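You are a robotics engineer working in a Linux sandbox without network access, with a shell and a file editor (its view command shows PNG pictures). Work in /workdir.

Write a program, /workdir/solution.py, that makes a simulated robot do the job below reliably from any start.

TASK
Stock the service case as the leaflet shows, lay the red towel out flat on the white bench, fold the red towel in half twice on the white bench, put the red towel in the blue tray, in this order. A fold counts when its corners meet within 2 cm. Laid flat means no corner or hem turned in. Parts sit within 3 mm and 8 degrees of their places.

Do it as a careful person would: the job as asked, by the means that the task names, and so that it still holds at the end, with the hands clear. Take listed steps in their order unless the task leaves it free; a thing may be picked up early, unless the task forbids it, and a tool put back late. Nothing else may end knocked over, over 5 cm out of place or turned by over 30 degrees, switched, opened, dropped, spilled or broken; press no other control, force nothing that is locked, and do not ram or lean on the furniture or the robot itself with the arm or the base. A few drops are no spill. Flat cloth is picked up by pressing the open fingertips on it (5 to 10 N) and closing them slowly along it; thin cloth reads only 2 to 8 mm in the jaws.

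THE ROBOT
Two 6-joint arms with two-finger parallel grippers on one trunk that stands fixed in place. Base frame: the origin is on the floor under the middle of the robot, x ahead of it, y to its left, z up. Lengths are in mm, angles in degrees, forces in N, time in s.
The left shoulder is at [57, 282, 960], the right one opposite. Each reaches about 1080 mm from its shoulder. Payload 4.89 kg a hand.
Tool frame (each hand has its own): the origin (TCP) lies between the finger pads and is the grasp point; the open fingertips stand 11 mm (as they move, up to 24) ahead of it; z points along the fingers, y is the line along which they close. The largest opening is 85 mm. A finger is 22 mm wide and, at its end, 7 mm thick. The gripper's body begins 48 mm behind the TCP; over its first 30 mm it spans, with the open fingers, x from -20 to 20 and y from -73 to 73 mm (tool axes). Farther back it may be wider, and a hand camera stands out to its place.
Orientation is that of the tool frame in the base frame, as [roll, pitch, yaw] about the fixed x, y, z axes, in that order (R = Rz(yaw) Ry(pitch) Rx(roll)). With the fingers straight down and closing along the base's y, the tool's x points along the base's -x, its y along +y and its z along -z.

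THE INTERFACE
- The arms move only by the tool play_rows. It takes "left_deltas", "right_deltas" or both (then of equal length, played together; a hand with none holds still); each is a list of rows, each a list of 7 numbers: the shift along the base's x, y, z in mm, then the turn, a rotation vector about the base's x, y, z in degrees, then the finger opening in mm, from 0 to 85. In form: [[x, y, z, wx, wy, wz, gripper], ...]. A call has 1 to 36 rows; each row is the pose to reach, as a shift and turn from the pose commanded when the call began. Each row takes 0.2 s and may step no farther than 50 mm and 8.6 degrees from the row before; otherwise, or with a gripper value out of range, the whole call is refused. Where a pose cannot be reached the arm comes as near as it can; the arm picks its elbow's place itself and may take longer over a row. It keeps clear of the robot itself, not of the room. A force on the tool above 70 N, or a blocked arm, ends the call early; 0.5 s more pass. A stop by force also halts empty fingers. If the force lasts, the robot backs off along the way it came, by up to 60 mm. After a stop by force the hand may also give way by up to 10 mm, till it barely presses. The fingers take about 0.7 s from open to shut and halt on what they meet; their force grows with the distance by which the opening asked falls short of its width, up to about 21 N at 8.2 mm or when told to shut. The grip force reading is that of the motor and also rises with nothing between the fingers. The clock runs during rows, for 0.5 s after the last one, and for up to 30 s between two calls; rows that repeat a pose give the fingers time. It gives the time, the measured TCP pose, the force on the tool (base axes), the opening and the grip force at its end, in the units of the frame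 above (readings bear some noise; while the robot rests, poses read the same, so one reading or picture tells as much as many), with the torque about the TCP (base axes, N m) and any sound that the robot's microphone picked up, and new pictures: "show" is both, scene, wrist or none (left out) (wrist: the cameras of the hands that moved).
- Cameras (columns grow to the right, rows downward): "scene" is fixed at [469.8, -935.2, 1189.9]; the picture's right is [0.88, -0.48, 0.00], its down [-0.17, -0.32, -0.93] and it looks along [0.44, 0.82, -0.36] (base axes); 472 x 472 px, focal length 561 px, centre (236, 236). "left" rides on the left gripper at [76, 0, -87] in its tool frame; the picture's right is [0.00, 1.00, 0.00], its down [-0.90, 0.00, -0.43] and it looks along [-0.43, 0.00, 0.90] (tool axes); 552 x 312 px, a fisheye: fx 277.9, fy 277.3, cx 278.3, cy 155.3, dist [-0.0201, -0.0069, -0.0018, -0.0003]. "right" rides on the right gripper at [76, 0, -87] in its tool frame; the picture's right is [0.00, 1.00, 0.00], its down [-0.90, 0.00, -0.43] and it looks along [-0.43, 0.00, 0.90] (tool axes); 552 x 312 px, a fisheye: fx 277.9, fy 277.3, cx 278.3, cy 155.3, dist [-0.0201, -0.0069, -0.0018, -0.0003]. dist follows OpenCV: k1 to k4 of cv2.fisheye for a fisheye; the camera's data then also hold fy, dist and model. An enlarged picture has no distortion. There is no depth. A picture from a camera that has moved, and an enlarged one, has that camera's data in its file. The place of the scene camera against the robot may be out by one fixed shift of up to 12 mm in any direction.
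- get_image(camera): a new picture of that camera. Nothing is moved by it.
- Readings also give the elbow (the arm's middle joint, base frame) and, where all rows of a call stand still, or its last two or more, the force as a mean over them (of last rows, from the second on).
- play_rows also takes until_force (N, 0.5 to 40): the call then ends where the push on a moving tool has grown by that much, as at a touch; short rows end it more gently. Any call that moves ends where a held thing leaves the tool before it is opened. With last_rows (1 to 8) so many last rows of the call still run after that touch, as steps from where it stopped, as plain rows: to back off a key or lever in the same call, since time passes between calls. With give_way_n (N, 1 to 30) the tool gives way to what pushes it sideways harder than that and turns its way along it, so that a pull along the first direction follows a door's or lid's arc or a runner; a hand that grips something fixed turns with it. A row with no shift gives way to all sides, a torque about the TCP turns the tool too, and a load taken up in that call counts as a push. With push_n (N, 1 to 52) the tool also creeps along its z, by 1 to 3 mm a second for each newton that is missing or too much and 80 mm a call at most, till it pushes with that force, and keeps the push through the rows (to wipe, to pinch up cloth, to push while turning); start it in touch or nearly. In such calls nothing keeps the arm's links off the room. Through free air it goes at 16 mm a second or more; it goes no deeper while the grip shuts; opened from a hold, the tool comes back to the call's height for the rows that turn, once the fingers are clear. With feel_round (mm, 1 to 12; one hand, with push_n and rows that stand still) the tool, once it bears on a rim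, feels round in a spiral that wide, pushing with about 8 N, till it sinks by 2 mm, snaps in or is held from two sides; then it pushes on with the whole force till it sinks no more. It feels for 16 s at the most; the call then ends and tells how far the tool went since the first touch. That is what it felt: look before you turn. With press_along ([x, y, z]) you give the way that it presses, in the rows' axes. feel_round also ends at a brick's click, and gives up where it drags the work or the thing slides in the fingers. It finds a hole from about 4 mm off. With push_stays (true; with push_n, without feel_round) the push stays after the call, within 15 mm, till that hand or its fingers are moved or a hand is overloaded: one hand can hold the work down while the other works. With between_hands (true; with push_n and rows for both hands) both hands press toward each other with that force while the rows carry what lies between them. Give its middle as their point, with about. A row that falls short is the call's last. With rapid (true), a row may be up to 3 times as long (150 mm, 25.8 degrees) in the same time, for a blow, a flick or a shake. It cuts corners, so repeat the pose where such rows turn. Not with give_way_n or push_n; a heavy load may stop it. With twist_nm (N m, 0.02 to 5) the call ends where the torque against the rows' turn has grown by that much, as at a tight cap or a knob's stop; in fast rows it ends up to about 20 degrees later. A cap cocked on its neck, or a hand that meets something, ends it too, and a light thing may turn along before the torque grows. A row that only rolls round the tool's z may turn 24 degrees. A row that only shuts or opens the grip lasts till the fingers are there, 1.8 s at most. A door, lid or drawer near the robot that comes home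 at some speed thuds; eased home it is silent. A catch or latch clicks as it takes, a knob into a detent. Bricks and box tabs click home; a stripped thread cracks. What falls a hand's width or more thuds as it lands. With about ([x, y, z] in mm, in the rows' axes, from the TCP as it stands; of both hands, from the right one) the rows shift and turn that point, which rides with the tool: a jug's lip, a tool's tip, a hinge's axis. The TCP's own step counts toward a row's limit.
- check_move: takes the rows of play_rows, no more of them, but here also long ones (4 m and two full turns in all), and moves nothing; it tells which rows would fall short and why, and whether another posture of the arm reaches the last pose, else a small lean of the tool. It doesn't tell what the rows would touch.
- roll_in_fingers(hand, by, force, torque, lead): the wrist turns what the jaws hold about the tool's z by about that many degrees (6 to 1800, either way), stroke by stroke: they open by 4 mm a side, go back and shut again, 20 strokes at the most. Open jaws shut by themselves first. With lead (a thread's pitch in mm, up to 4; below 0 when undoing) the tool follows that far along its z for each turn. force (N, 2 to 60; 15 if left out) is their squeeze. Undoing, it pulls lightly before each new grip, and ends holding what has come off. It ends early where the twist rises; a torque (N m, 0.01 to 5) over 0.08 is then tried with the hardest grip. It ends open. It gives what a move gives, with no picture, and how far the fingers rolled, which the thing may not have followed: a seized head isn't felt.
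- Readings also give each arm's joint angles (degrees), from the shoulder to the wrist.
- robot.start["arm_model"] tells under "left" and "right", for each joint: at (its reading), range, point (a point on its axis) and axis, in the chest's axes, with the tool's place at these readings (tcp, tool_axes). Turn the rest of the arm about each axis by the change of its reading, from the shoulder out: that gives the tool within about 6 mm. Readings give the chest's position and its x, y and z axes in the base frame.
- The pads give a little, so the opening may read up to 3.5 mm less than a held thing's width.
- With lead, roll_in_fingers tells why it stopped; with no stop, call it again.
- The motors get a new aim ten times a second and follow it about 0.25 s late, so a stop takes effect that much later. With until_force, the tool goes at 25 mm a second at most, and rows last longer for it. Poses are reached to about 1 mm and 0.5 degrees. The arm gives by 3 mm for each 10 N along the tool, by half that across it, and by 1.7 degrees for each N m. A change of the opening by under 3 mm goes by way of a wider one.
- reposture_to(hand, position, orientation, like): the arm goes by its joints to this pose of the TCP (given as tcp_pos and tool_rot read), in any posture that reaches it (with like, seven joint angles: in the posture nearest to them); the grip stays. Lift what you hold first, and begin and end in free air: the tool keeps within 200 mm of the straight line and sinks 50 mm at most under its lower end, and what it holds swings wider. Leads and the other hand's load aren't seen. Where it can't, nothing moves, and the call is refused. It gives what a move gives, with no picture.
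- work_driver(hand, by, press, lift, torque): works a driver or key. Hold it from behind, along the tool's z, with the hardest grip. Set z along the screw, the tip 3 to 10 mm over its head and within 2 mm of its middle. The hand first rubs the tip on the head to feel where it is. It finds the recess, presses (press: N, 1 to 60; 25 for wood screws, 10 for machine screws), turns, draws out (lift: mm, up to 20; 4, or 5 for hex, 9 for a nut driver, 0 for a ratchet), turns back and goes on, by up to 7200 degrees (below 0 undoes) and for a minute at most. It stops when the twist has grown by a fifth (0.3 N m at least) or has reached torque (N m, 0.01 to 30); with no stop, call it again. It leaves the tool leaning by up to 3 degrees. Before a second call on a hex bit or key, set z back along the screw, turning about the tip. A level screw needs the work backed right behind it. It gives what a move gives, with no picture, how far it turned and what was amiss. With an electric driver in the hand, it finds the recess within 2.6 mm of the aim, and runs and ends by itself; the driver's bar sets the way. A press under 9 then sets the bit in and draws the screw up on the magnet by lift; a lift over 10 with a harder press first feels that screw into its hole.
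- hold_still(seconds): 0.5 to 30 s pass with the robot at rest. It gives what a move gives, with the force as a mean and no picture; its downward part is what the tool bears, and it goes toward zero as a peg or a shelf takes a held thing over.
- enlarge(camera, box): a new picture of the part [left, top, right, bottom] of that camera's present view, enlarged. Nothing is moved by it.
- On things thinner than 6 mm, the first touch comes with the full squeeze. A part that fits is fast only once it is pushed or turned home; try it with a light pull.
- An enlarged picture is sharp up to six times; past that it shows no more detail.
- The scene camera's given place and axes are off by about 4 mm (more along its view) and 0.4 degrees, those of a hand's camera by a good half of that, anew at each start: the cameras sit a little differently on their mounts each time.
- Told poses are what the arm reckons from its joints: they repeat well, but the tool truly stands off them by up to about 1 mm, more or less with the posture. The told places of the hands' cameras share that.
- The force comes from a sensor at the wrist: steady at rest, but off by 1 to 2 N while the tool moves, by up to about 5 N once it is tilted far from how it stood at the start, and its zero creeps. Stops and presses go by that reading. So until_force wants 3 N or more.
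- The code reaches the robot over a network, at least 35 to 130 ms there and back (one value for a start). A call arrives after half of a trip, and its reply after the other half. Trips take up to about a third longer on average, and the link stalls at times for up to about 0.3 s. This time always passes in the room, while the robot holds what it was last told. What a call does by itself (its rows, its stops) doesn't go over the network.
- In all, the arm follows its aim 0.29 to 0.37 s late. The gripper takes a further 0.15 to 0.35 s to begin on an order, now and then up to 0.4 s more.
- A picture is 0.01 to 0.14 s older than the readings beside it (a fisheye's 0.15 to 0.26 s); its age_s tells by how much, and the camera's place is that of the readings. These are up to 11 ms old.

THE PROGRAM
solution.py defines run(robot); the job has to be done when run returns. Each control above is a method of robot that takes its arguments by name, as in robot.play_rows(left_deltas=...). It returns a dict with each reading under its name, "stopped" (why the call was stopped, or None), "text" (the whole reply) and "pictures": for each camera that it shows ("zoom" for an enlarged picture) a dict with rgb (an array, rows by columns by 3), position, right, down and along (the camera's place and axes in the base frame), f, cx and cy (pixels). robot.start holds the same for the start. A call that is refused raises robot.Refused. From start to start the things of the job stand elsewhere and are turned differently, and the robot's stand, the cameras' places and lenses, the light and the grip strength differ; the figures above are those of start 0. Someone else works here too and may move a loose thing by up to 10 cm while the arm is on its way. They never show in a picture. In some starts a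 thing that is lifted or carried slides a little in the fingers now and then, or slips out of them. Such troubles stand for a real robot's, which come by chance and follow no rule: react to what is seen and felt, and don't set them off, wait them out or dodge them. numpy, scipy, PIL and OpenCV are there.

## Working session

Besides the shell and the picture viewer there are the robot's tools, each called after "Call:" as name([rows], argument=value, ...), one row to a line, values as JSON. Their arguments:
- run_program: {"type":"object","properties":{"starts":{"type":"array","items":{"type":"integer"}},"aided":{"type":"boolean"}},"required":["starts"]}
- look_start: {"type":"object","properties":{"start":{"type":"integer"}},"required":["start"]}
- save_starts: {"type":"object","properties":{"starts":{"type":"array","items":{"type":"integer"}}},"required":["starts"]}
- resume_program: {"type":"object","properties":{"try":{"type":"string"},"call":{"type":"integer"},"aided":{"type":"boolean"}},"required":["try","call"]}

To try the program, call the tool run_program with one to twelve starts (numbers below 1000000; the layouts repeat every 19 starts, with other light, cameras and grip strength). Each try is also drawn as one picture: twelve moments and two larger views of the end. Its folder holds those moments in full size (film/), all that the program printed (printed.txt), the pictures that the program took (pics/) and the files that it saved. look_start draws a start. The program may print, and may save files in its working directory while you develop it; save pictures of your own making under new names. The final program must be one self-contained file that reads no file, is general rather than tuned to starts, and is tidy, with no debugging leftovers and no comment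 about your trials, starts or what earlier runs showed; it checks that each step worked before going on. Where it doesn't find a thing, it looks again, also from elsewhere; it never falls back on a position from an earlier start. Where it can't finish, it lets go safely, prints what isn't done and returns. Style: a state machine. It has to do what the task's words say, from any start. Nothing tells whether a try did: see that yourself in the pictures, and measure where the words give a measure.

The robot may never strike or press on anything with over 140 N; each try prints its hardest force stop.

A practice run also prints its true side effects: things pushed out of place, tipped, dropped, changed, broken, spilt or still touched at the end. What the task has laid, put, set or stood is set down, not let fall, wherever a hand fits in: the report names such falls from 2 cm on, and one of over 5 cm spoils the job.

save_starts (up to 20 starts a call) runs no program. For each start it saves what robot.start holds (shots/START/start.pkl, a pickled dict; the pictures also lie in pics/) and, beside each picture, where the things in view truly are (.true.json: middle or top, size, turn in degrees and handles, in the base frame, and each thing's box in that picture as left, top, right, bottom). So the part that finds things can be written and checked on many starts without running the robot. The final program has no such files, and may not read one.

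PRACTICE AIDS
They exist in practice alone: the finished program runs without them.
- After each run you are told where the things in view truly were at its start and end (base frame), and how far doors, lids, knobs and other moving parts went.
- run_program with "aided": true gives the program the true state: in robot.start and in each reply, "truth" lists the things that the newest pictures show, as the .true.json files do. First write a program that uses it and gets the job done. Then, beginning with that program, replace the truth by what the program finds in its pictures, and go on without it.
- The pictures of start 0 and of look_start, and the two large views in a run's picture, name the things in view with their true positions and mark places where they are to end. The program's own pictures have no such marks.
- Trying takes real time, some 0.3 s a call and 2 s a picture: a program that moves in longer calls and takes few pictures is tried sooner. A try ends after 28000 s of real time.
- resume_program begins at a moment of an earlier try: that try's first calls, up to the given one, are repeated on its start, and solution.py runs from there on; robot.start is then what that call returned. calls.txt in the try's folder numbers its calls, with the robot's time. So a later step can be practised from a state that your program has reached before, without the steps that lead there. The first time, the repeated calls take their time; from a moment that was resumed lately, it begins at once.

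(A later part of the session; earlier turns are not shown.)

```bash
cd /workdir && ls && wc -l src/* && cat src/10_geometry.py src/20_robot.py
```

```text
dev
pics
runs
shots
solution.py
src
start0
v
    82 src/10_geometry.py
   230 src/20_robot.py
   218 src/30_shapes.py
   226 src/40_vision.py
   130 src/50_finding.py
   141 src/55_scene.py
   249 src/60_stocking.py
   140 src/70_outline.py
   116 src/80_towel.py
   152 src/82_spreading.py
   148 src/84_folding.py
    68 src/86_tray.py
   215 src/90_job.py
  2115 total
"""Stocks the service case, lays the red towel flat, folds it twice and puts it in the blue tray.

Lengths are in mm, angles in degrees, forces in N. A pose is a 4 x 4 matrix in the base frame.
"""
import itertools
from collections import Counter
from dataclasses import dataclass

import cv2
import numpy as np
from scipy import ndimage
from scipy.spatial.transform import Rotation

HANDS = ("left", "right")
UP = np.array([0.0, 0.0, 1.0])


# ---------------------------------------------------------------- geometry

def shift(x=0.0, y=0.0, z=0.0):
    pose = np.eye(4)
    pose[:3, 3] = x, y, z
    return pose


def turn(x=0.0, y=0.0, z=0.0):
    """The pose that turns by this rotation vector."""
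    pose = np.eye(4)
    pose[:3, :3] = cv2.Rodrigues(np.radians([x, y, z]))[0]
    return pose


def turn_about(point, vector):
    return shift(*point) @ turn(*vector) @ shift(*-np.asarray(point))


def inverse(pose):
    return np.linalg.inv(pose)


def placed(pose, points):
    return np.asarray(points) @ pose[:3, :3].T + pose[:3, 3]


def rotation_vector(pose):
    return Rotation.from_matrix(pose[:3, :3]).as_rotvec(degrees=True)


def length(vectors):
    return np.linalg.norm(vectors, axis=-1)


def unit(vectors):
    return vectors / np.maximum(length(vectors), 1e-9)[..., None]


def wrapped(angle, period=360.0):
    return (angle + period / 2) % period - period / 2


def bearing(vector):
    return float(np.degrees(np.arctan2(vector[1], vector[0])))


def heading(angle):
    return np.array([np.cos(np.radians(angle)), np.sin(np.radians(angle))])


def angle_between(a, b):
    return np.degrees(np.arccos(np.clip((unit(a) * unit(b)).sum(-1), -1, 1)))


def swing(a, b):
    """The shortest turn that takes direction a to direction b."""
    return turn(*(unit(np.cross(a, b)) * angle_between(a, b)))


def tool_pose(position, yaw=0.0, lean=0.0):
    """Fingers down, the camera facing along yaw, the fingertips swung that way by lean."""
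    return shift(*position) @ turn(z=yaw) @ turn(y=180.0 - lean)


# ---------------------------------------------------------------- the robot

WIDE_OPEN = 85.0
PAD_HALF_WIDTH = 11.0
KNUCKLE_RADIUS = 75.0
HAND_SPINE = ((0, 0, -70), (35, 0, -100), (0, 0, -170))
SIDE = {"left": 1, "right": -1}


class Trouble(Exception):
    """A step did not go as planned."""


def other_hand(hand):
    return HANDS[hand == "left"]


def fingertip(gap):
    """How far the fingertips stand ahead of the TCP at this opening."""
    return np.sqrt(57.0 ** 2 - (gap / 2 - 5.5) ** 2) - 33.0


def hand_boxes(gap):
    """The hand as boxes in its tool frame: rows of low corner and high corner."""
    tip, inner = fingertip(gap), gap / 2
    finger = [((-11, inner, tip - 40), (11, inner + 7.5, tip)),
              ((-8, inner, tip - 42), (8, inner + 14, tip - 6)),
              ((-15, inner, tip - 62), (15, inner + 33, tip - 40)),
              ((-20, inner + 5, -100), (20, max(inner + 33, 60), tip - 62))]
    mirrored = [((a[0], -b[1], a[2]), (b[0], -a[1], b[2])) for a, b in finger]
    body = [((-20, -68, -100), (20, 68, -48)), ((-39, -39, -300), (39, 39, -98)),
            ((-56, -18, -119), (-29, 18, -81)), ((30, -15, -125), (99, 15, -82))]
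    return np.array(finger + mirrored + body, float)


def hand_distance(boxes, points):
    """Distance from points in the tool frame to the nearest box; below 0 inside."""
    beyond = np.maximum(boxes[:, None, 0] - points, points - boxes[:, None, 1])
    return (length(np.maximum(beyond, 0)) + np.minimum(beyond.max(-1), 0)).min(0)


class Arm:
    """What one arm can reach in the posture that it starts in."""

    def __init__(self, model, chest):
        points, axes = np.array(model["point"]) + chest, unit(np.array(model["axis"]))
        across = axes[1]
        flat = points - np.outer(points @ across, across)
        self.base, self.bench_edge = points[0], 590.0
        self.offset = (points[5] - points[0]) @ across
        self.upper, self.fore = length(flat[3] - flat[1]), length(flat[4] - flat[3])
        self.wrist = abs((points[6] - points[5]) @ axes[5])
        self.hand = abs((np.array(model["tcp"]) + chest - points[5]) @ axes[6])
        self.bend_limit, self.roll_limit = model["range"][4][1], model["range"][6][1]

    def azimuth(self, pose):
        centre = pose[:3, 3] - self.hand * pose[:3, 2] - self.base
        return bearing(centre) - np.degrees(np.arcsin(self.offset / max(length(centre[:2]), 200.0)))

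    def knuckles(self, pose):
        """The middles of the three wrist joints, from the forearm's end outward."""
        across = np.append(heading(self.azimuth(pose) + 90), 0)
        last = pose[:3, 3] - self.hand * pose[:3, 2]
        middle = last - self.wrist * unit(np.cross(pose[:3, 2], across))
        return np.array([middle - self.offset * across, middle, last])

    def slack(self, pose):
        """Room to spare at this tool pose; below 0 where the arm cannot take it or would meet the bench."""
        knuckles = self.knuckles(pose)
        outward = np.append(heading(self.azimuth(pose)), 0)
        end, link = knuckles[0] - self.base, knuckles[2] - knuckles[1]
        span = length(end)
        opening = np.arccos(np.clip((span ** 2 + self.fore ** 2 - self.upper ** 2) / (2 * span * self.fore), -1, 1))
        bend = np.degrees(np.arctan2(end @ outward, end[2]) + opening + np.arctan2(link[2], link @ outward))
        roll = angle_between(pose[:3, 0], -link)
        sideways = abs(90 - angle_between(pose[:3, 2], np.cross(UP, outward)))
        over_bench = np.hypot(np.maximum(self.bench_edge - knuckles[:, 0], 0), np.maximum(knuckles[:, 2] - BENCH_HEIGHT, 0))
        return min(self.upper + self.fore - 8 - span, span - 260, 3 * (self.bend_limit - 4 - bend),
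                   3 * (self.roll_limit - 6 - roll), 3 * (68 - sideways), over_bench.min() - KNUCKLE_RADIUS)

    def reaching(self, tips, gap=0.0, level=False):
        """The tool pose for this pose of the fingertips, leant outward as far as the reach needs; else None.

        With level, it leans only about the line along which the fingers close.
        """
        axis = np.append(heading(self.azimuth(tips) + 90), 0)
        if level:
            axis = tips[:3, 1] * np.sign(tips[:3, 1] @ axis)
        for lean in range(0, 38 if level else 52, 2):
            pose = turn_about(tips[:3, 3], -lean * axis) @ tips @ shift(z=-fingertip(gap))
            if self.slack(pose) > 3:
                return pose
        return None

    def path(self, start, end):
        """A straight path as a function of 0..1 that rolls the wrist the way its range allows."""
        def split(pose):
            lean = swing(-UP, pose[:3, 2])
            middle = self.azimuth(pose)
            yaw = middle + wrapped(bearing(-(inverse(lean) @ pose)[:3, 0]) - middle)
            return np.r_[pose[:3, 3], rotation_vector(lean), yaw]

        def at(share):
            v = first + share * (last - first)
            return shift(*v[:3]) @ turn(*v[3:6]) @ tool_pose((0, 0, 0), v[6])

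        first, last = split(start), split(end)
        change = last - first
        return at, length(change[:3]), length(change[3:6]) + abs(change[6])


class Rig:
    """The robot's controls, in terms of poses."""

    def __init__(self, robot):
        self.robot = robot
        self.reading = robot.start
        chest = np.array(robot.start["chest position"])
        self.arm = {hand: Arm(robot.start["arm_model"][hand], chest) for hand in HANDS}
        self.grip = {hand: min(self.gap(hand), WIDE_OPEN) for hand in HANDS}
        self.lens = robot.start["pictures"]
        self.mount = {hand: inverse(self.pose(hand)) @ camera_pose(self.lens[hand]) for hand in HANDS}
        self.mount_error = {hand: np.eye(4) for hand in HANDS}
        self.balance = {hand: white_balance(self.lens[hand]["rgb"]) for hand in HANDS}

    def pose(self, hand):
        pose = shift(*self.reading[hand + "_tcp_pos"])
        pose[:3, :3] = Rotation.from_euler("xyz", self.reading[hand + "_tool_rot"], degrees=True).as_matrix()
        return pose

    def gap(self, hand):
        return self.reading[hand + "_finger_gap"]

    def force(self, hand):
        return np.array(self.reading[hand + "_force"])

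    def arms_apart(self, poses):
        """Whether the wrists and hands keep clear of each other at these two tool poses."""
        left, right = (np.vstack([self.arm[hand].knuckles(poses[hand]), placed(poses[hand], HAND_SPINE)]) for hand in HANDS)
        return length(left[:, None] - right).min() > 135

    def play(self, tracks, **options):
        """Plays, for each hand, a list of (pose, opening). Returns why it stopped early, or None."""
        count = len(next(iter(tracks.values())))
        origin = {hand: self.pose(hand) for hand in tracks}
        done = 0
        while done < count:
            rows = {hand: [] for hand in tracks}
            for index in range(done, min(done + 36, count)):
                for hand, track in tracks.items():
                    pose, self.grip[hand] = track[index]
                    rows[hand].append([float(v) for v in (
                        *(pose[:3, 3] - origin[hand][:3, 3]),
                        *rotation_vector(pose @ inverse(origin[hand])), self.grip[hand])])
                done = index + 1
                if any(length(np.array(r[-1][3:6])) > 120 for r in rows.values()):
                    break
            self.reading = self.robot.play_rows(**{hand + "_deltas": r for hand, r in rows.items()}, **options)
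            if self.reading["stopped"]:
                return self.reading["stopped"]
            origin = {hand: track[done - 1][0] for hand, track in tracks.items()}
        return None

    def move(self, goals, speed=220.0, grip=None, rest=0, **options):
        """Moves hands together along straight lines through their goal poses."""
        goals = {hand: [self.pose(hand), *np.reshape(poses, (-1, 4, 4))] for hand, poses in goals.items()}
        tracks = {hand: [] for hand in goals}
        for leg in range(1, len(next(iter(goals.values())))):
            paths = {hand: self.arm[hand].path(*poses[leg - 1:leg + 1]) for hand, poses in goals.items()}
            count = max(int(np.ceil(max(way / (0.2 * speed), angle / 7.5, 1))) for _, way, angle in paths.values())
            for hand, (at, _, _) in paths.items():
                opening = self.grip[hand] if grip is None else grip
                tracks[hand] += [(at(row / count), opening) for row in range(1, count + 1)]
        return self.play({hand: track + track[-1:] * rest for hand, track in tracks.items()}, **options)

    def go(self, goals, speed=220.0, grip=None, rest=0):
        """A move through free air, which has to arrive."""
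        stopped = self.move(goals, speed, grip, rest)
        for hand, poses in goals.items():
            if stopped or length((self.pose(hand) - np.reshape(poses, (-1, 4, 4))[-1])[:3, 3]) > 8:
                raise Trouble(stopped or f"the {hand} hand did not get where it was sent")

    def raised(self, hand, pose, height):
        """The pose lifted to at least this height, drawn toward the shoulder as far as the reach needs."""
        arm, pose = self.arm[hand], shift(z=max(height - pose[2, 3], 0)) @ pose
        inward = unit(arm.base[:2] - pose[:2, 3])
        nearer = (shift(*(inward * way)) @ pose for way in range(0, 300, 4))
        return next((near for near in nearer if arm.slack(near) > 2), pose)

    def travel(self, goals, height, grip=None, speed=220.0):
        """Rises to a height, crosses over and comes down to the goals."""
        self.go({hand: [self.raised(hand, self.pose(hand), height), self.raised(hand, goal, height), goal]
                 for hand, goal in goals.items()}, speed, grip, rest=1)

    def park(self, hand):
        goal = tool_pose((520, SIDE[hand] * 470, 1050))
        if length((self.pose(hand) - goal)[:3, 3]) > 20:
            self.travel({hand: goal}, BENCH_HEIGHT + 170)

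    def settle(self, hand, goal):
        """Takes out what is left between the hand and its goal in free air."""
        for _ in range(3):
            error = inverse(goal) @ self.pose(hand)
            if length(error[:3, 3]) < 0.3 and length(rotation_vector(error)) < 0.3:
                break
            self.move({hand: goal}, speed=60, rest=1)

    def set_grip(self, hands, opening, steps=1):
        self.play({hand: [(self.pose(hand), gap) for gap in
                          [*np.linspace(np.clip(self.gap(hand), 0, WIDE_OPEN), opening, steps + 1)[1:], opening, opening]]
                   for hand in hands})

    def look(self, hand, box):
        """An enlarged picture of a part of the hand camera's view."""
        picture = self.robot.enlarge(camera=hand, box=[int(v) for v in box])["pictures"]["zoom"]
        return View(picture, hand, self.pose(hand), self.gap(hand), self.mount[hand], self.mount_error[hand], self.balance[hand])

    def look_at(self, hand, points, margin=15.0):
        """An enlarged picture that holds these points with a margin round them."""
        lens = self.lens[hand]
        seen = placed(inverse(self.pose(hand) @ self.mount[hand]), np.reshape(points, (-1, 3)))
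        angle = np.radians(angle_between(seen, UP))
        angle = angle * np.polyval([*lens["dist"][::-1], 1], angle ** 2)
        pixels = unit(seen[:, :2]) * angle[:, None] * lens["f"] + (lens["cx"], lens["cy"])
        size = np.array(lens["rgb"].shape[1::-1])
        middle = np.clip((pixels.max(0) + pixels.min(0)) / 2, 30, size - 30)
        half = np.maximum(np.ptp(pixels, axis=0) / 2 + margin * lens["f"] / length(seen).mean(), 46)
        return self.look(hand, [*np.maximum(middle - half, 0), *np.minimum(middle + half, size)])
```

```bash
cd /workdir && cat src/30_shapes.py src/40_vision.py
```

```text
# ---------------------------------------------------------------- the things

def spaced(low, high, step):
    count = max(int(round((high - low) / step)), 1)
    return low + (np.arange(count) + 0.5) * (high - low) / count


def ring(radius, step):
    angles = spaced(0, 2 * np.pi, min(step / radius, 0.5))
    return np.c_[np.cos(angles), np.sin(angles), 0 * angles]


@dataclass
class Round:
    """An upright cylinder or blunt cone, maybe bored through."""
    colour: str
    bottom: float
    top: float
    radius: float
    top_radius: float = None
    bore: float = 0.0
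    at: tuple = (0.0, 0.0)
    footed: bool = True

    def __post_init__(self):
        self.top_radius = self.top_radius or self.radius
        self.origin = np.append(self.at, 0.0)

    def radius_at(self, z):
        return np.interp(z, [self.bottom, self.top], [self.radius, self.top_radius])

    def depth(self, points):
        r, z = length(points[..., :2] - self.at), points[..., 2]
        depth = np.minimum(self.radius_at(z) - r, np.minimum(z - self.bottom, self.top - z))
        return np.minimum(depth, r - self.bore) if self.bore else depth

    def edges(self, eye, step):
        rims = [(self.top_radius, self.top), (self.bore, self.top), (self.radius * self.footed, self.bottom)]
        for radius, z in rims:
            if radius:
                out = ring(radius, step)
                yield self.origin + radius * out + z * UP, np.cross(UP, out)
        taper = (self.top_radius - self.radius) / (self.top - self.bottom)
        cosine = (self.radius + taper * (eye[2] - self.bottom)) / max(length(eye[:2] - self.at), 1e-6)
        if abs(cosine) < 0.9:
            foreshortening = length(unit(eye - self.origin)[:2])
            z = spaced(self.bottom, self.top, step / foreshortening)[:, None]
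            for side in (1, -1):
                out = np.append(heading(bearing(eye[:2] - self.at) + side * np.degrees(np.arccos(cosine))), 0)
                yield self.origin + self.radius_at(z) * out + z * UP, unit(taper * out + UP) + 0 * z

    def skin(self, step):
        for z in spaced(self.bottom, self.top, step):
            yield self.origin + self.radius_at(z) * ring(self.radius_at(z), step) + z * UP
        for outer, z in ((self.top_radius, self.top), (self.radius, self.bottom)):
            for radius in spaced(self.bore, outer, step):
                yield self.origin + radius * ring(radius, step) + z * UP


@dataclass
class Block:
    """An upright box with blunt corners, or only its four walls."""
    colour: str
    bottom: float
    top: float
    half: tuple
    wall: float = 0.0
    at: tuple = (0.0, 0.0)
    footed: bool = True
    corner: float = 0.5

    def depth(self, points):
        inward, z = (self.half - np.abs(points[..., :2] - self.at)).min(-1), points[..., 2]
        depth = np.minimum(inward, np.minimum(z - self.bottom, self.top - z))
        return np.minimum(depth, self.wall - inward) if self.wall else depth

    def frame(self, inset, z, step):
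        for axis, side in itertools.product((0, 1), (1, -1)):
            reach = self.half[axis] - max(inset, self.corner)
            along = spaced(-reach, reach, step)[:, None]
            middle = np.append(self.at, z) + side * (self.half[1 - axis] - inset) * np.eye(3)[1 - axis]
            yield middle + along * np.eye(3)[axis], np.eye(3)[axis] + 0 * along

    def edges(self, eye, step):
        yield from self.frame(0, self.top, step)
        if self.wall:
            yield from self.frame(self.wall, self.top, step)
        if self.footed:
            yield from self.frame(0, self.bottom, step)
            z = spaced(self.bottom, self.top, step / max(length(unit(eye)[:2]), 0.1))[:, None]
            for signs in itertools.product((1, -1), repeat=2):
                yield np.append(np.multiply(signs, self.half) + self.at, 0) + z * UP, UP + 0 * z

    def skin(self, step):
        levels = [(0, z) for z in spaced(self.bottom, self.top, step)]
        levels += itertools.product(spaced(0, self.wall or min(self.half), step), (self.top, self.bottom))
        for inset, z in levels:
            yield from (points for points, _ in self.frame(inset, z, step))


class Shape:
    """A rigid thing made of Rounds and Blocks; its origin is the middle of its foot."""

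    def __init__(self, *pieces, step=1.5):
        self.pieces, self.step = pieces, step
        skins = [np.vstack(list(piece.skin(2.5 * step))) for piece in pieces]
        points = np.vstack(skins)
        outside = self.depth(points) < 0.1
        self.points = points[outside]
        self.colours = np.repeat([piece.colour for piece in pieces], [len(s) for s in skins])[outside]
        self.height = max(piece.top for piece in pieces)
        self.size = length(np.ptp(self.points, axis=0))

    def depth(self, points):
        return np.max([piece.depth(points) for piece in self.pieces], axis=0)

    def hides(self, points, eye):
        """Which points, given in the shape's frame, the shape hides from the eye."""
        rays = unit(eye - points)
        box = np.array([[self.points.min(0), self.points.max(0)]])
        near, far = (t[0] for t in ray_spans(box, points, rays))
        near = np.maximum(near, 0)
        hidden = far > near
        steps = near[hidden, None] + (far - near)[hidden, None] * np.linspace(0.01, 1, 30) ** 1.5
        hidden[hidden] = (self.depth(points[hidden, None] + rays[hidden, None] * steps[..., None]) > 0.1).any(1)
        return hidden

    def edges(self, eye):
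        lines = [line for piece in self.pieces for line in piece.edges(eye, self.step)]
        return np.vstack([line[0] for line in lines]), np.vstack([line[1] for line in lines])


def ray_spans(boxes, starts, rays):
    """Where each ray enters and leaves each box."""
    spans = (boxes[:, :, None] - starts) / np.where(np.abs(rays) < 1e-9, 1e-9, rays)
    return spans.min(1).max(-1), spans.max(1).min(-1)


@dataclass(eq=False)
class Part:
    name: str
    shape: Shape
    seat: tuple = None        # where its foot belongs in the case
    mark: tuple = None        # the colour to spot it by, and that colour's height
    grip_heights: tuple = ()  # of the fingertips over its foot
    period: float = 0.0       # the turn after which it looks the same; 0 if any
    boxy: bool = False
    pose: np.ndarray = None   # where it stands; None while that is not known
    seated: bool = False

    @property
    def entry(self):
        """The height of the peg or the rim that it meets first; the pegs are in the case's front row."""
        return PEG_TOP if self.seat[1] < 0 else CASE_RIM


CASE_FLOOR, CASE_SHOULDER, CASE_RIM, PEG_TOP = 5.0, 17.0, 22.0, 32.0
COLUMN, ROW = 64.0, 47.0


def leaflet():
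    """The parts in the order of the leaflet's steps, with their seats as it shows them from above."""
    return [
        Part("swab tube", Shape(Round("green", 0, 71, 9.5), Round("white", 71, 82, 10)),
             (COLUMN, ROW, CASE_FLOOR), ("green", 35), (28, 57)),
        Part("rod oil bottle", Shape(Round("white", 0, 47, 13), Round("white", 47, 54, 13, 6.8, footed=False),
                                     Round("red", 54, 63, 6.5), Round("red", 63, 76, 6.5, 1.8, footed=False)),
             (0, ROW, CASE_FLOOR), ("red", 63), (21, 31)),
        Part("belt carton", Shape(Block("blue", 0, 70, (25, 11))),
             (-COLUMN, ROW, CASE_FLOOR), ("blue", 40), (32, 43, 52), 180, True),
        Part("fuse carton", Shape(Block("orange", 0, 40, (18, 9))),
             (COLUMN, 0, CASE_FLOOR), ("orange", 22), (19, 25), 180, True),
        Part("grease pot", Shape(Round("red", 0, 26, 19), Round("red", 26, 37, 19.8),
                                 Block("white", 37, 37.2, (14, 6), footed=False)),
             (0, 0, CASE_FLOOR), ("red", 20), (19,), 180),
        Part("spare feed motor", Shape(Round("steel", 0, 44, 15.4), Round("dark", 44, 47, 15.4),
                                       Round("brass", 51, 58, 6)),
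             (-COLUMN, 0, CASE_FLOOR), ("brass", 55), (20, 32)),
        Part("small tape roll", Shape(Round("purple", 0, 19, 21.5, bore=14.2), Round("any", 0, 19, 14.2, bore=12.7)),
             (COLUMN, -ROW, CASE_SHOULDER), ("purple", 12), (2.5, 7)),
        Part("idler spring", Shape(Round("brass", 0, 41.5, 7.1, bore=5.6)),
             (0, -ROW, CASE_FLOOR), ("brass", 21), (14, 24)),
        Part("flanged idler", Shape(Round("white", 0, 3, 13, bore=3.5), Round("white", 3, 15, 10.5, bore=3.5),
                                    Round("white", 15, 18, 13, bore=3.5)),
             (-COLUMN, -ROW, CASE_SHOULDER), ("hole", 18), (1.5,)),
    ]


def cup(column, row, bore):
    return Round("dark", CASE_FLOOR, 21, bore + 2.6, bore=bore, at=(column * COLUMN, row * ROW), footed=False)


def bay(column, row, half):
    return Block("dark", CASE_FLOOR, 21, tuple(np.add(half, 2.8)), 2.8, (column * COLUMN, row * ROW), False, 3)


def peg(column, top, radius):
    return Round("dark", CASE_FLOOR, top, radius, at=(column * COLUMN, -ROW), footed=False)


CASE = Shape(Block("brass", 0, CASE_RIM, (103, 78), 3, footed=False, corner=10),
             cup(1, 1, 10.3), cup(0, 1, 13.8), cup(0, 0, 19.8), cup(-1, 0, 16.3),
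             bay(-1, 1, (25.7, 11.7)), bay(1, 0, (18.7, 9.7)),
             peg(1, CASE_SHOULDER, 19), peg(1, 31, 12.1), peg(0, 32, 4.6), peg(-1, CASE_SHOULDER, 8.8), peg(-1, 31, 3),
             step=3.0)
SPRING_STAND = Shape(Round("orange", 0, 6, 16), Round("any", 6, 17, 4, footed=False))
TRAY = Shape(Block("blue", 0, 30, (115, 95), 4, footed=False, corner=14), step=5.0)
BENCH_HALF = (345.0, 610.0)
BENCH = Shape(Block("any", -30, 0, BENCH_HALF, footed=False), step=10.0)
BENCH_HEIGHT = 740.0


def pad_sides(gap):
    """The bright side faces of the two finger pads, in the tool frame turned by 90 degrees about its y."""
    return Shape(*(Block("any", 10, 11, (16.9, 2.55), at=(19.35 - fingertip(gap), side * (gap / 2 + 4.18)),
                         footed=False, corner=1) for side in (1, -1)), step=0.8)


# ---------------------------------------------------------------- seeing

EDGE_BINS = 8
HUES = {"red": (-22, 12, 0.35), "orange": (9, 32, 0.45), "brass": (28, 62, 0.4), "green": (100, 170, 0.3),
        "blue": (195, 240, 0.4), "purple": (242, 300, 0.18)}


def camera_pose(picture):
    pose = shift(*picture["position"])
    pose[:3, :3] = Rotation.from_matrix(np.array([picture["right"], picture["down"], picture["along"]]).T).as_matrix()
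    return pose


def white_balance(rgb):
    """Gains that turn the bright, pale part of a picture grey."""
    pixels = np.reshape(rgb, (-1, 3)).astype(float)
    pale = pixels[(np.ptp(pixels, axis=1) < 0.35 * pixels.max(1)) & (pixels.min(1) > np.median(pixels.min(1)))]
    return pale.mean() / pale.mean(0) if len(pale) else np.ones(3)


class View:
    """One undistorted picture and the camera that took it."""

    def __init__(self, picture, hand, tool, gap, mount, mount_error, balance):
        self.rgb = cv2.GaussianBlur(np.asarray(picture["rgb"], np.float32) * np.float32(balance), (0, 0), 1.0)
        self.f, self.centre = picture["f"], np.array([picture["cx"], picture["cy"]]) - 0.5
        self.told = tool @ mount
        self.pose = self.told @ mount_error
        self.hand, self.tool, self.gap = hand, tool, gap
        self.masks, self.edge_maps = {}, None

    def pixels(self, points):
        """Pixels of points in the camera's own frame."""
        return points[..., :2] / np.maximum(points[..., 2:], 1.0) * self.f + self.centre

    def project(self, points):
        return self.pixels(placed(inverse(self.pose), points))

    def on_plane(self, pixels, z):
        flat = (np.asarray(pixels, float) - self.centre) / self.f
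        rays = np.concatenate([flat, np.ones_like(flat[..., :1])], -1) @ self.pose[:3, :3].T
        return self.pose[:3, 3] + rays * (z - self.pose[2, 3]) / np.minimum(rays[..., 2:], -1e-3)

    def frames(self, pixels, margin=3):
        return ((pixels > margin) & (pixels < np.array(self.rgb.shape[1::-1]) - 1 - margin)).all(-1)

    def index(self, pixels):
        whole = np.clip(np.round(pixels), 0, np.array(self.rgb.shape[1::-1]) - 1).astype(int)
        return whole[..., 1], whole[..., 0]

    def shows(self, points, things=(), margin=0.0):
        """Which points are in the picture, hidden neither by the hand nor by things (shape, pose)."""
        eye = self.pose[:3, 3]
        local, local_eye = placed(inverse(self.tool), points), placed(inverse(self.tool), eye)
        near, far = ray_spans(hand_boxes(self.gap)[:-1] + [[-margin], [margin]], local_eye, local - local_eye)
        shown = self.frames(self.project(points)) & ~((near < far) & (near < 0.99) & (far > 0)).any(0)
        for shape, pose in things:
            shown[shown] = ~shape.hides(placed(inverse(pose), points[shown]), placed(inverse(pose), eye))
        return shown

    def past_hand(self):
        """The pixels that the hand does not cover."""
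        if "past hand" not in self.masks:
            height, width = self.rgb.shape[:2]
            flat = (np.stack(np.meshgrid(spaced(0, width, 6), spaced(0, height, 6)), -1) - self.centre) / self.f
            points = placed(self.pose, 400 * np.dstack([flat, np.ones(flat.shape[:2])]))
            free = np.uint8(self.shows(points.reshape(-1, 3), margin=2.0).reshape(flat.shape[:2]))
            self.masks["past hand"] = cv2.resize(cv2.erode(free, None), (width, height)) > 0
        return self.masks["past hand"]

    def mask(self, colour):
        if colour not in self.masks:
            hue, saturation, value = cv2.split(cv2.cvtColor(self.rgb / 255, cv2.COLOR_RGB2HSV))
            bright = min(np.percentile(value[::4, ::4], 85), 0.75)
            if colour in HUES:
                low, high, least = HUES[colour]
                found = ((hue - low) % 360 < high - low) & (saturation > least) & (saturation * value > 0.025 + 0.04 * bright)
            elif colour == "hole":
                size = int(14 * self.f / 250) | 1
                around = cv2.morphologyEx(value, cv2.MORPH_CLOSE, np.ones((size, size), np.uint8))
                found = (value < 0.72 * around) & (around > 0.42 * bright) & (saturation * value < 0.12)
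            else:
                found = {"white": (saturation < 0.3) & (value > 0.3 * bright),
                         "steel": (saturation < 0.4) & (value > 0.22 * bright),
                         "dark": (value < 0.5) & (saturation * value < 0.12),
                         "black": (value < 0.62 * bright) & (saturation * value < 0.12), "any": value >= 0}[colour]
            self.masks[colour] = found
        return self.masks[colour]

    def blobs(self, colour, z, least, most):
        """Middles of the patches of a colour, taken to lie at height z, whose areas are within limits."""
        mask = cv2.morphologyEx(self.mask(colour).astype(np.uint8), cv2.MORPH_CLOSE, np.ones((3, 3), np.uint8))
        _, _, stats, middles = cv2.connectedComponentsWithStats(mask)
        points = self.on_plane(middles[1:], z)
        areas = stats[1:, cv2.CC_STAT_AREA] * (placed(inverse(self.pose), points)[:, 2] / self.f) ** 2
        return points[(areas > least) & (areas < most) & self.shows(points)]

    def edge_distances(self):
        """For each direction of the edge normal, the distance in quarter pixels to the nearest such edge."""
        if self.edge_maps is None:
            dx, dy = cv2.Sobel(self.rgb, cv2.CV_32F, 1, 0), cv2.Sobel(self.rgb, cv2.CV_32F, 0, 1)
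            channel = (dx * dx + dy * dy).argmax(-1)[..., None]
            dx, dy = (np.take_along_axis(d, channel, -1)[..., 0] * 8 for d in (dx, dy))
            grain = max(np.percentile(np.hypot(dx, dy), 40), 28.0)
            edges = cv2.Canny(dx.astype(np.int16), dy.astype(np.int16), 2.5 * grain, 4.5 * grain, L2gradient=True) > 0
            angle = np.degrees(np.arctan2(dy, dx))
            facing = (edges & (np.abs(wrapped(angle - k * 180 / EDGE_BINS, 180)) < 22) for k in range(EDGE_BINS))
            self.edge_maps = np.array([cv2.convertScaleAbs(cv2.distanceTransform(np.uint8(~found), cv2.DIST_L2, 3), alpha=4)
                                       for found in facing])
        return self.edge_maps

    def outline(self, shape, pose, others=()):
        """The edge points of a shape that this view shows, and their directions, in the shape's frame."""
        points, directions = shape.edges(placed(inverse(pose), self.pose[:3, 3]))
        shown = self.shows(placed(pose, points), [(shape, pose), *others])
        return points[shown], directions[shown]

    def edge_offsets(self, pixels, normals, reach):
        """How far along its normal each pixel is from a clear edge; NaN where there is none."""
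        steps = np.arange(-np.ceil(reach) - 1.5, np.ceil(reach) + 1.6, 0.5)
        lines = np.float32(pixels[:, None] + normals[:, None] * steps[:, None])
        profile = cv2.remap(self.rgb, lines[..., 0], lines[..., 1], cv2.INTER_CUBIC, None, cv2.BORDER_REPLICATE)
        slope = length(profile[:, 2:] - profile[:, :-2])
        before, middle, after = slope[:, :-2], slope[:, 1:-1], slope[:, 2:]
        merit = np.sqrt(middle) * ((middle >= before) & (middle > after) & (middle > 2.5))
        merit = merit * np.exp(-(steps[2:-2] / reach) ** 2)
        pick = np.arange(len(pixels)), merit.argmax(1)
        fine = 0.25 * (after[pick] - before[pick]) / np.maximum(2 * middle[pick] - before[pick] - after[pick], 1e-6)
        return np.where(merit[pick] > 0, steps[2:-2][pick[1]] + fine, np.nan)


def edge_match(shape, pose, shifts, views, slack, others=()):
    """For each shift of the pose, the share of the outline that lies within about slack of an edge."""
    total, count = np.zeros(len(shifts)), 0
    for view in views:
        points, directions = view.outline(shape, pose, others)
        if not len(points):
            continue
        thin = slice(None, None, len(points) // 200 + 1)
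        seen = inverse(view.pose) @ pose
        points, ahead = placed(seen, points[thin]), placed(seen, points[thin] + directions[thin])
        along = view.pixels(ahead) - view.pixels(points)
        bins = np.round(np.arctan2(along[:, 0], -along[:, 1]) / np.pi * EDGE_BINS).astype(int) % EDGE_BINS
        pixels = view.pixels(points + (shifts @ view.pose[:3, :3])[:, None])
        distances = view.edge_distances()[(bins, *view.index(pixels))] / 4
        total += np.exp(-(distances / np.hypot(slack * view.f / points[:, 2], 1.3)) ** 2).sum(1)
        count += len(points)
    return total / max(count, 25)


def colour_match(shape, pose, views, others=()):
    """How well the shape's colours agree with the pictures, 0 to 1, each colour counting alike."""
    hits = {colour: [] for colour in set(shape.colours)}
    points = placed(pose, shape.points)
    for view in views:
        shown = view.shows(points, [(shape, pose), *others])
        for colour, found in hits.items():
            pixels = view.project(points[shown & (shape.colours == colour)])
            cell = 2.5 * shape.step * view.f / length(pose[:3, 3] - view.pose[:3, 3])
            _, evenly = np.unique(np.round(pixels / cell), axis=0, return_index=True)
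            found.extend(view.mask(colour)[view.index(pixels[evenly])])
    shares = [np.mean(found) for found in hits.values() if len(found) > 3]
    return float(np.prod(shares) ** (1 / len(shares))) if shares else 0.0


def grid(reach, step):
    line = np.arange(-reach, reach + step / 2, step)
    return np.array([(x, y, 0.0) for x in line for y in line])


def search(shape, guesses, views, reach, step, others=()):
    """The best of the guessed poses, each slid sideways by up to reach. Returns (match, pose)."""
    shifts, best = grid(reach, step), (-1.0, None)
    for guess in guesses:
        match = edge_match(shape, guess, shifts, views, step, others)
        if match.max() > best[0]:
            best = match.max(), shift(*shifts[match.argmax()]) @ guess
    return best


def align(scene, spread, reaches=(3.0, 2.0, 1.2, 0.8, 0.6), others=(), start=None):
    """Fits unknowns so that outlines meet the edges in the pictures.

    scene(x) lists (shape, its pose, view, camera pose); spread is how far each unknown is expected to stray.
    """
    spread = np.asarray(spread, float)
    x = np.zeros(len(spread)) if start is None else np.array(start, float)
    for reach in reaches:
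        nudged = [scene(x + 0.01 * step) for step in np.eye(len(x))]
        slopes, gaps = [np.zeros((0, len(x)))], [np.zeros(0)]
        for k, (shape, pose, view, camera) in enumerate(scene(x)):
            points, directions = view.outline(shape, pose, others)
            if not len(points):
                continue
            seen = placed(inverse(camera) @ pose, points)
            pixels = view.pixels(seen)
            normals = unit(view.pixels(placed(inverse(camera) @ pose, points + directions)) - pixels)[:, ::-1] * (1, -1)
            window = max(min(reach, 1.2 * shape.step) * view.f / np.median(seen[:, 2]), 1.5)
            offsets = view.edge_offsets(pixels, normals, window)
            slope = np.stack([((view.pixels(placed(inverse(s[k][3]) @ s[k][1], points)) - pixels) * normals).sum(1)
                              for s in nudged], 1) / 0.01
            slopes.append(slope[~np.isnan(offsets)] / window)
            gaps.append(offsets[~np.isnan(offsets)] / window)
        slope, gap, step = np.vstack(slopes), np.concatenate(gaps), np.zeros(len(x))
        for width in (1.0, 0.6, 0.4, 0.3, 0.3):
            weight = 1 / (1 + ((gap - slope @ step) / width) ** 2) ** 2
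            step = np.linalg.solve((slope.T * weight) @ slope + np.diag(spread ** -2),
                                   (slope.T * weight) @ gap - x / spread ** 2)
        x = x + step
    return x


def slid(pose, x):
    """A pose moved by x, y, z and turned about the upright through its origin."""
    return shift(*(pose[:3, 3] + x[:3])) @ turn(z=x[3]) @ shift(*-pose[:3, 3]) @ pose


def refine(shape, pose, views, spread=(10, 10, 0.01, 20), others=(), reaches=(3.0, 2.0, 1.2, 0.8, 0.6)):
    """The exact pose of a thing that stands on the bench."""
    return slid(pose, align(lambda x: [(shape, slid(pose, x), v, v.pose) for v in views], spread, reaches, others))


def likeness(shape, pose, views, others=()):
    return edge_match(shape, pose, np.zeros((1, 3)), views, 0.6, others)[0] * colour_match(shape, pose, views, others)
```

```bash
cd /workdir && cat src/50_finding.py src/55_scene.py
```

```text
# ---------------------------------------------------------------- finding things

class Plan:
    """A level sheet of square cells onto which pictures are laid, as if seen from above."""

    def __init__(self, middle, half, z, cell=2.0):
        self.corner, self.cell = np.asarray(middle[:2], float) - half, cell
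        x, y = np.meshgrid(*(np.arange(0, 2 * h, cell) for h in np.broadcast_to(half, 2)))
        self.points = np.dstack([x + self.corner[0], y + self.corner[1], np.full(x.shape, z)])

    def to_bench(self, cells):
        return np.asarray(cells) * self.cell + self.corner

    def to_cells(self, points):
        return (np.asarray(points)[..., :2] - self.corner) / self.cell

    def lay(self, view, image):
        """The image of a view on the sheet, and the cells that the view shows."""
        pixels = np.float32(view.project(self.points))
        return (cv2.remap(np.float32(image), pixels, None, cv2.INTER_LINEAR),
                cv2.remap(np.float32(view.past_hand()), pixels, None, cv2.INTER_NEAREST) > 0)

    def cover(self, views, *colours):
        """The cells that have one of the colours in most of the views that show them."""
        votes = 0.0
        for view in views:
            found, shown = self.lay(view, np.any([view.mask(colour) for colour in colours], axis=0))
            votes = votes + shown * (found - 0.5)
        return np.uint8(votes > 0)

    def patches(self, cover, least):
        """The outlines of the patches with at least this area."""
        outlines, _ = cv2.findContours(cover, cv2.RETR_EXTERNAL, cv2.CHAIN_APPROX_NONE)
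        return [self.to_bench(o[:, 0]) for o in outlines if cv2.contourArea(o) * self.cell ** 2 >= least]


def disc(radius):
    return cv2.getStructuringElement(cv2.MORPH_ELLIPSE, (2 * int(radius) + 1,) * 2)


def on_bench(bench, points, margin=0.0):
    return (np.abs(placed(inverse(bench), points)[..., :2]) < np.subtract(BENCH_HALF, margin)).all(-1)


def find_bench(views):
    """The pose of the bench top, from its front edge and its ends."""
    guess = shift(950, 0, BENCH_HEIGHT)
    for axis, reach in ((0, 120), (1, 260), (0, 12)):
        shifts = np.outer(np.arange(-reach, reach, 2.0), np.eye(3)[axis])
        match = edge_match(BENCH, guess, shifts, views, 3.0)
        guess = shift(*shifts[match.argmax()]) @ guess
    return refine(BENCH, guess, views, (5, 5, 0.01, 0.001), reaches=(6, 4, 3))


def find_container(shape, colours, bench, views, others=()):
    """Finds the case or the tray by its colours. Returns (likeness, pose)."""
    plan = Plan(bench[:3, 3], BENCH_HALF, bench[2, 3] + 0.6 * shape.height, 3.0)
    cover = cv2.morphologyEx(plan.cover(views, *colours), cv2.MORPH_CLOSE, disc(2))
    half = np.array(shape.pieces[0].half)
    guesses = []
    for yaw in range(0, 180, 6):
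        local = np.abs(placed(turn(z=-yaw), Plan((0, 0), 181.5, 0, plan.cell).points + (1.5, 1.5, 0))[..., :2])
        inner, outer = (local < half).all(-1), (local < half + 18).all(-1)
        stencil = inner / inner.sum() - (outer & ~inner) / (outer & ~inner).sum()
        _, fit, _, cell = cv2.minMaxLoc(cv2.filter2D(np.float32(cover), -1, stencil, borderType=cv2.BORDER_REPLICATE))
        guesses.append((fit, yaw, plan.to_bench(cell)))
    fit, yaw, middle = max(guesses, key=lambda guess: guess[0])
    if fit < 0.2:
        return 0.0, None
    middle = shift(*middle, bench[2, 3])
    views = best_views(views, placed(middle @ turn(z=yaw), shape.points[::20]))
    return fit_container(shape, [middle @ turn(z=yaw + flip) for flip in (0, 90, 180, 270)], views, 30, others)


def fit_container(shape, guesses, views, reach, others=(), rise=0.01):
    """The best fit of the case or the tray near the guesses. Returns (match, pose)."""
    _, pose = search(shape, [guess @ turn(z=d) for guess in guesses for d in range(-6, 7, 2)], views, reach, 2, others)
    pose = refine(shape, pose, views, (10, 10, rise, 20), others)
    return edge_match(shape, pose, np.zeros((1, 3)), views, 1.5, others)[0], pose


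def best_views(views, points, count=3):
    def worth(view):
        return view.shows(points).mean() ** 2 * view.f / length(points.mean(0) - view.pose[:3, 3])
    ranked = sorted(views, key=worth, reverse=True)[:count]
    return [view for view in ranked if worth(view) >= 0.5 * worth(ranked[0])]


def calibrate(bench, edge_views, pad_views):
    """The error of a hand camera's mount and of the bench's x, from pictures of its front edge and of the pads."""
    def mount(x):
        return shift(*x[:3]) @ turn(*x[3:6])

    def scene(x, views):
        return [(pads, view.tool @ turn(y=90), view, view.told @ mount(x)) for view in pad_views] + [
            (BENCH, shift(x=x[6]) @ bench, view, view.told @ mount(x)) for view in views]

    pads = pad_sides(WIDE_OPEN + 0.1)
    layers = [grid(8, 0.8) + (0, 0, z) for z in range(-10, 11, 2)]
    match = [sum(edge_match(pads, view.tool @ turn(y=90), -errors @ view.told[:3, :3].T, [view], 0.7) for view in pad_views)
             for errors in layers]
    x = np.r_[np.vstack(layers)[np.argmax(match)], 0, 0, 0, 0]
    x = align(lambda x: scene(x, []), [9, 9, 9, 0.01, 0.01, 0.3, 1], (1.2, 0.8, 0.6), start=x)
    x = align(lambda x: scene(x, edge_views), [9, 9, 9, 0.3, 0.3, 0.3, 20], (12, 6, 3, 1.5, 1, 0.7), start=x)
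    return mount(x), x[6]


def upright_guesses(part, spot):
    return [shift(*spot) @ turn(z=yaw) for yaw in np.arange(0, max(part.period, 1), 10)]


def fit_part(part, guesses, views, reach, others=()):
    """The best fit of a part near the guesses. Returns (likeness, pose)."""
    _, pose = search(part.shape, guesses, views, reach, 2.0, others)
    _, pose = search(part.shape, [slid(pose, (0, 0, 0, yaw)) for yaw in range(-6, 7, 3)], views, 2.1, 0.7, others)
    pose = refine(part.shape, pose, views, others=others, reaches=(1.5, 1.0, 0.7, 0.5))
    return likeness(part.shape, pose, views, others), pose


def spots(part, bench, views):
    """Places on the bench where the views show a patch of the part's colour."""
    colour, height = part.mark
    found = []
    for view in views:
        for point in view.blobs(colour, bench[2, 3] + height, *((6, 90) if colour == "hole" else (40, 9000))):
            if on_bench(bench, point, -15) and all(length(point[:2] - other[:2]) > 9 for other in found):
                found.append(np.append(point[:2], bench[2, 3]))
    return found


# ---------------------------------------------------------------- what stands where

HALF_VIEWS = ((68, 0, 298, 215), (258, 0, 488, 215))
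CLEAR_HEIGHT = BENCH_HEIGHT + 130    # an empty hand passes over everything on the bench


class Scene:
    """Where the things on the bench are, as last seen."""

    def __init__(self, rig):
        self.rig = rig
        self.parts = leaflet()
        self.stand = Part("spring stand", SPRING_STAND, mark=("orange", 6))
        self.bench = self.case = self.tray = None
        self.edge = None     # x of the bench's front edge
        self.towel = None    # x and y of the towel's middle
        # For each hand that holds the towel, the older hold first: its fingertips' pose in the frame of the held hem.
        self.towel_holds = {}
        self.lane = None     # y of the middle of the place where the towel is worked on
        self.viewpoints = itertools.cycle([(0, 0, 0), (-55, 60, -15), (-30, -60, -25)])

    def sweep(self):
        """Pictures of the whole bench from both hands, each time from other places."""
        views, stations, offset = [], [(680, 0), (820, 5), (880, 25)], shift(*next(self.viewpoints))
        for tracks, order in (((130, -450), stations), ((450, -130), stations[::-1])):
            for x, lean in order:
                goals = {hand: offset @ tool_pose((x, y, BENCH_HEIGHT + 290), 0, lean) for hand, y in zip(HANDS, tracks)}
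                self.rig.travel(goals, BENCH_HEIGHT + 260, WIDE_OPEN)
                views += [self.rig.look(hand, box) for hand in HANDS for box in HALF_VIEWS]
        return views

    def measure_bench(self, views):
        """Finds the bench, then sights straight down its front edge to learn how the cameras sit."""
        rig, bench = self.rig, find_bench(views)
        edge_views, pad_views = {hand: [] for hand in HANDS}, {hand: [] for hand in HANDS}
        below = {hand: placed(bench, (4 - BENCH_HALF[0], side * 280 - bench[1, 3], 0)) for hand, side in SIDE.items()}
        for yaw in (90, 0, -90):
            goals = {}
            for hand, side in SIDE.items():
                camera = tool_pose((0, 0, 0), side * yaw, -10) @ rig.mount[hand]
                goals[hand] = tool_pose(below[hand] + 400 * UP - camera[:3, 3], side * yaw, -10)
            rig.go(goals, rest=2)
            for hand in HANDS:
                edge_views[hand].append(rig.look_at(hand, below[hand], 90))
                pad_views[hand].append(rig.look_at(hand, placed(rig.pose(hand), hand_boxes(WIDE_OPEN)[[0, 4]]), 10))
        errors = []
        for hand in HANDS:
            rig.mount_error[hand], error = calibrate(bench, edge_views[hand], pad_views[hand])
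            errors.append(error)
            log("mount", hand, rig.mount_error[hand][:3, 3], rotation_vector(rig.mount_error[hand]) * 10, bench[0, 3] + error - 345)
        for view in views:
            view.pose = view.told @ rig.mount_error[view.hand]
        self.bench = shift(x=np.mean(errors)) @ bench
        self.edge = self.bench[0, 3] - BENCH_HALF[0]
        for arm in rig.arm.values():
            arm.bench_edge = self.edge

    def identify(self, views):
        """Finds everything that is not yet in the case. Returns the names of what it misses."""
        finders = {"case": self.find_case, "tray": self.find_tray, "towel": self.find_towel}
        missing = [name for name, find in finders.items() if not find(views)]
        loose = [part for part in self.parts if not part.seated]
        # The white idler stands out least, so it is sought where nothing else is.
        for part in (self.stand, *loose):
            part.pose = None
        for part in sorted((self.stand, *loose), key=lambda part: part.mark[0] == "hole"):
            self.find_part(part, views)
        return missing + [part.name for part in loose if part.pose is None]

    def find_case(self, views):
        match, pose = find_container(CASE, ("black", "brass"), self.bench, views)
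        log("case", match, pose is not None and (pose[:2, 3], bearing(pose[:3, 0])))
        if match > 0.42:
            self.set_case(pose)
        return match > 0.42

    def find_tray(self, views):
        match, pose = find_container(TRAY, ("blue",), self.bench, views)
        log("tray", match, pose is not None and (pose[:2, 3], int(bearing(pose[:3, 0]))))
        if match > 0.42:
            self.tray = pose
        return match > 0.42

    def find_towel(self, views):
        plan = Plan(self.bench[:3, 3], BENCH_HALF, BENCH_HEIGHT + 8, 3.0)
        patches = plan.patches(plan.cover(views, "red"), 6000)
        if patches:
            self.towel = max(patches, key=len).mean(0)
        return bool(patches)

    def find_part(self, part, views):
        """Looks for a part all over these views. Tells whether it was found."""
        part.pose, best = None, 0.45 if part.mark[0] == "hole" else 0.18
        others = self.things()
        for spot in spots(part, self.bench, views):
            if self.is_free(spot):
                near = best_views(views, spot + part.shape.points[::10])
                score, pose = fit_part(part, upright_guesses(part, spot), near, 16)
                if score > best and self.is_free(pose[:3, 3]):
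                    best, part.pose = score, pose
        log("found", part.name, best, part.pose is not None and part.pose[:2, 3])
        return part.pose is not None

    def set_case(self, pose):
        for part in self.parts:
            if part.seated:
                part.pose = pose @ inverse(self.case) @ part.pose
        self.case = pose

    def things(self, without=None):
        """The shapes and poses of the small things whose places are known."""
        return [(part.shape, part.pose) for part in (*self.parts, self.stand)
                if part.pose is not None and part is not without]

    def containers(self):
        return [(shape, pose) for shape, pose in ((CASE, self.case), (TRAY, self.tray)) if pose is not None]

    def leaflet_foot(self):
        """The least x at which the leaflet, which leans behind the case, can stand."""
        return max(placed(self.case, CASE.points)[:, 0].max() + 8, self.bench[0, 3] + 105)

    def is_free(self, spot):
        """Whether no known thing stands on this spot of the bench."""
        if self.case is not None and spot[0] > self.leaflet_foot():
            return False
        return not any((np.abs(placed(inverse(pose), spot))[:2] < shape.points.max(0)[:2] + 3).all()
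                       for shape, pose in self.things() + self.containers())

    def obstacles(self, near, without=None):
        """Points on whatever stands round a place."""
        foot = self.leaflet_foot()
        ramp = [(foot + z / 2, self.case[1, 3] + y, BENCH_HEIGHT + z) for y in range(-340, 341, 17) for z in range(0, 280, 14)]
        points = np.vstack([ramp] + [placed(pose, shape.points) for shape, pose in self.things(without) + self.containers()])
        return points[length(points[:, :2] - near[:2]) < 95 + points[:, 2] - BENCH_HEIGHT]

    def room(self, pose, gap):
        """How far a hand at this tool pose stays from everything but the bench and the towel."""
        points = np.vstack([self.obstacles(near) for near in placed(pose, [(0, 0, 0), (65, 0, -100)])])
        return hand_distance(hand_boxes(gap), placed(inverse(pose), points)).min(initial=99.0)
```

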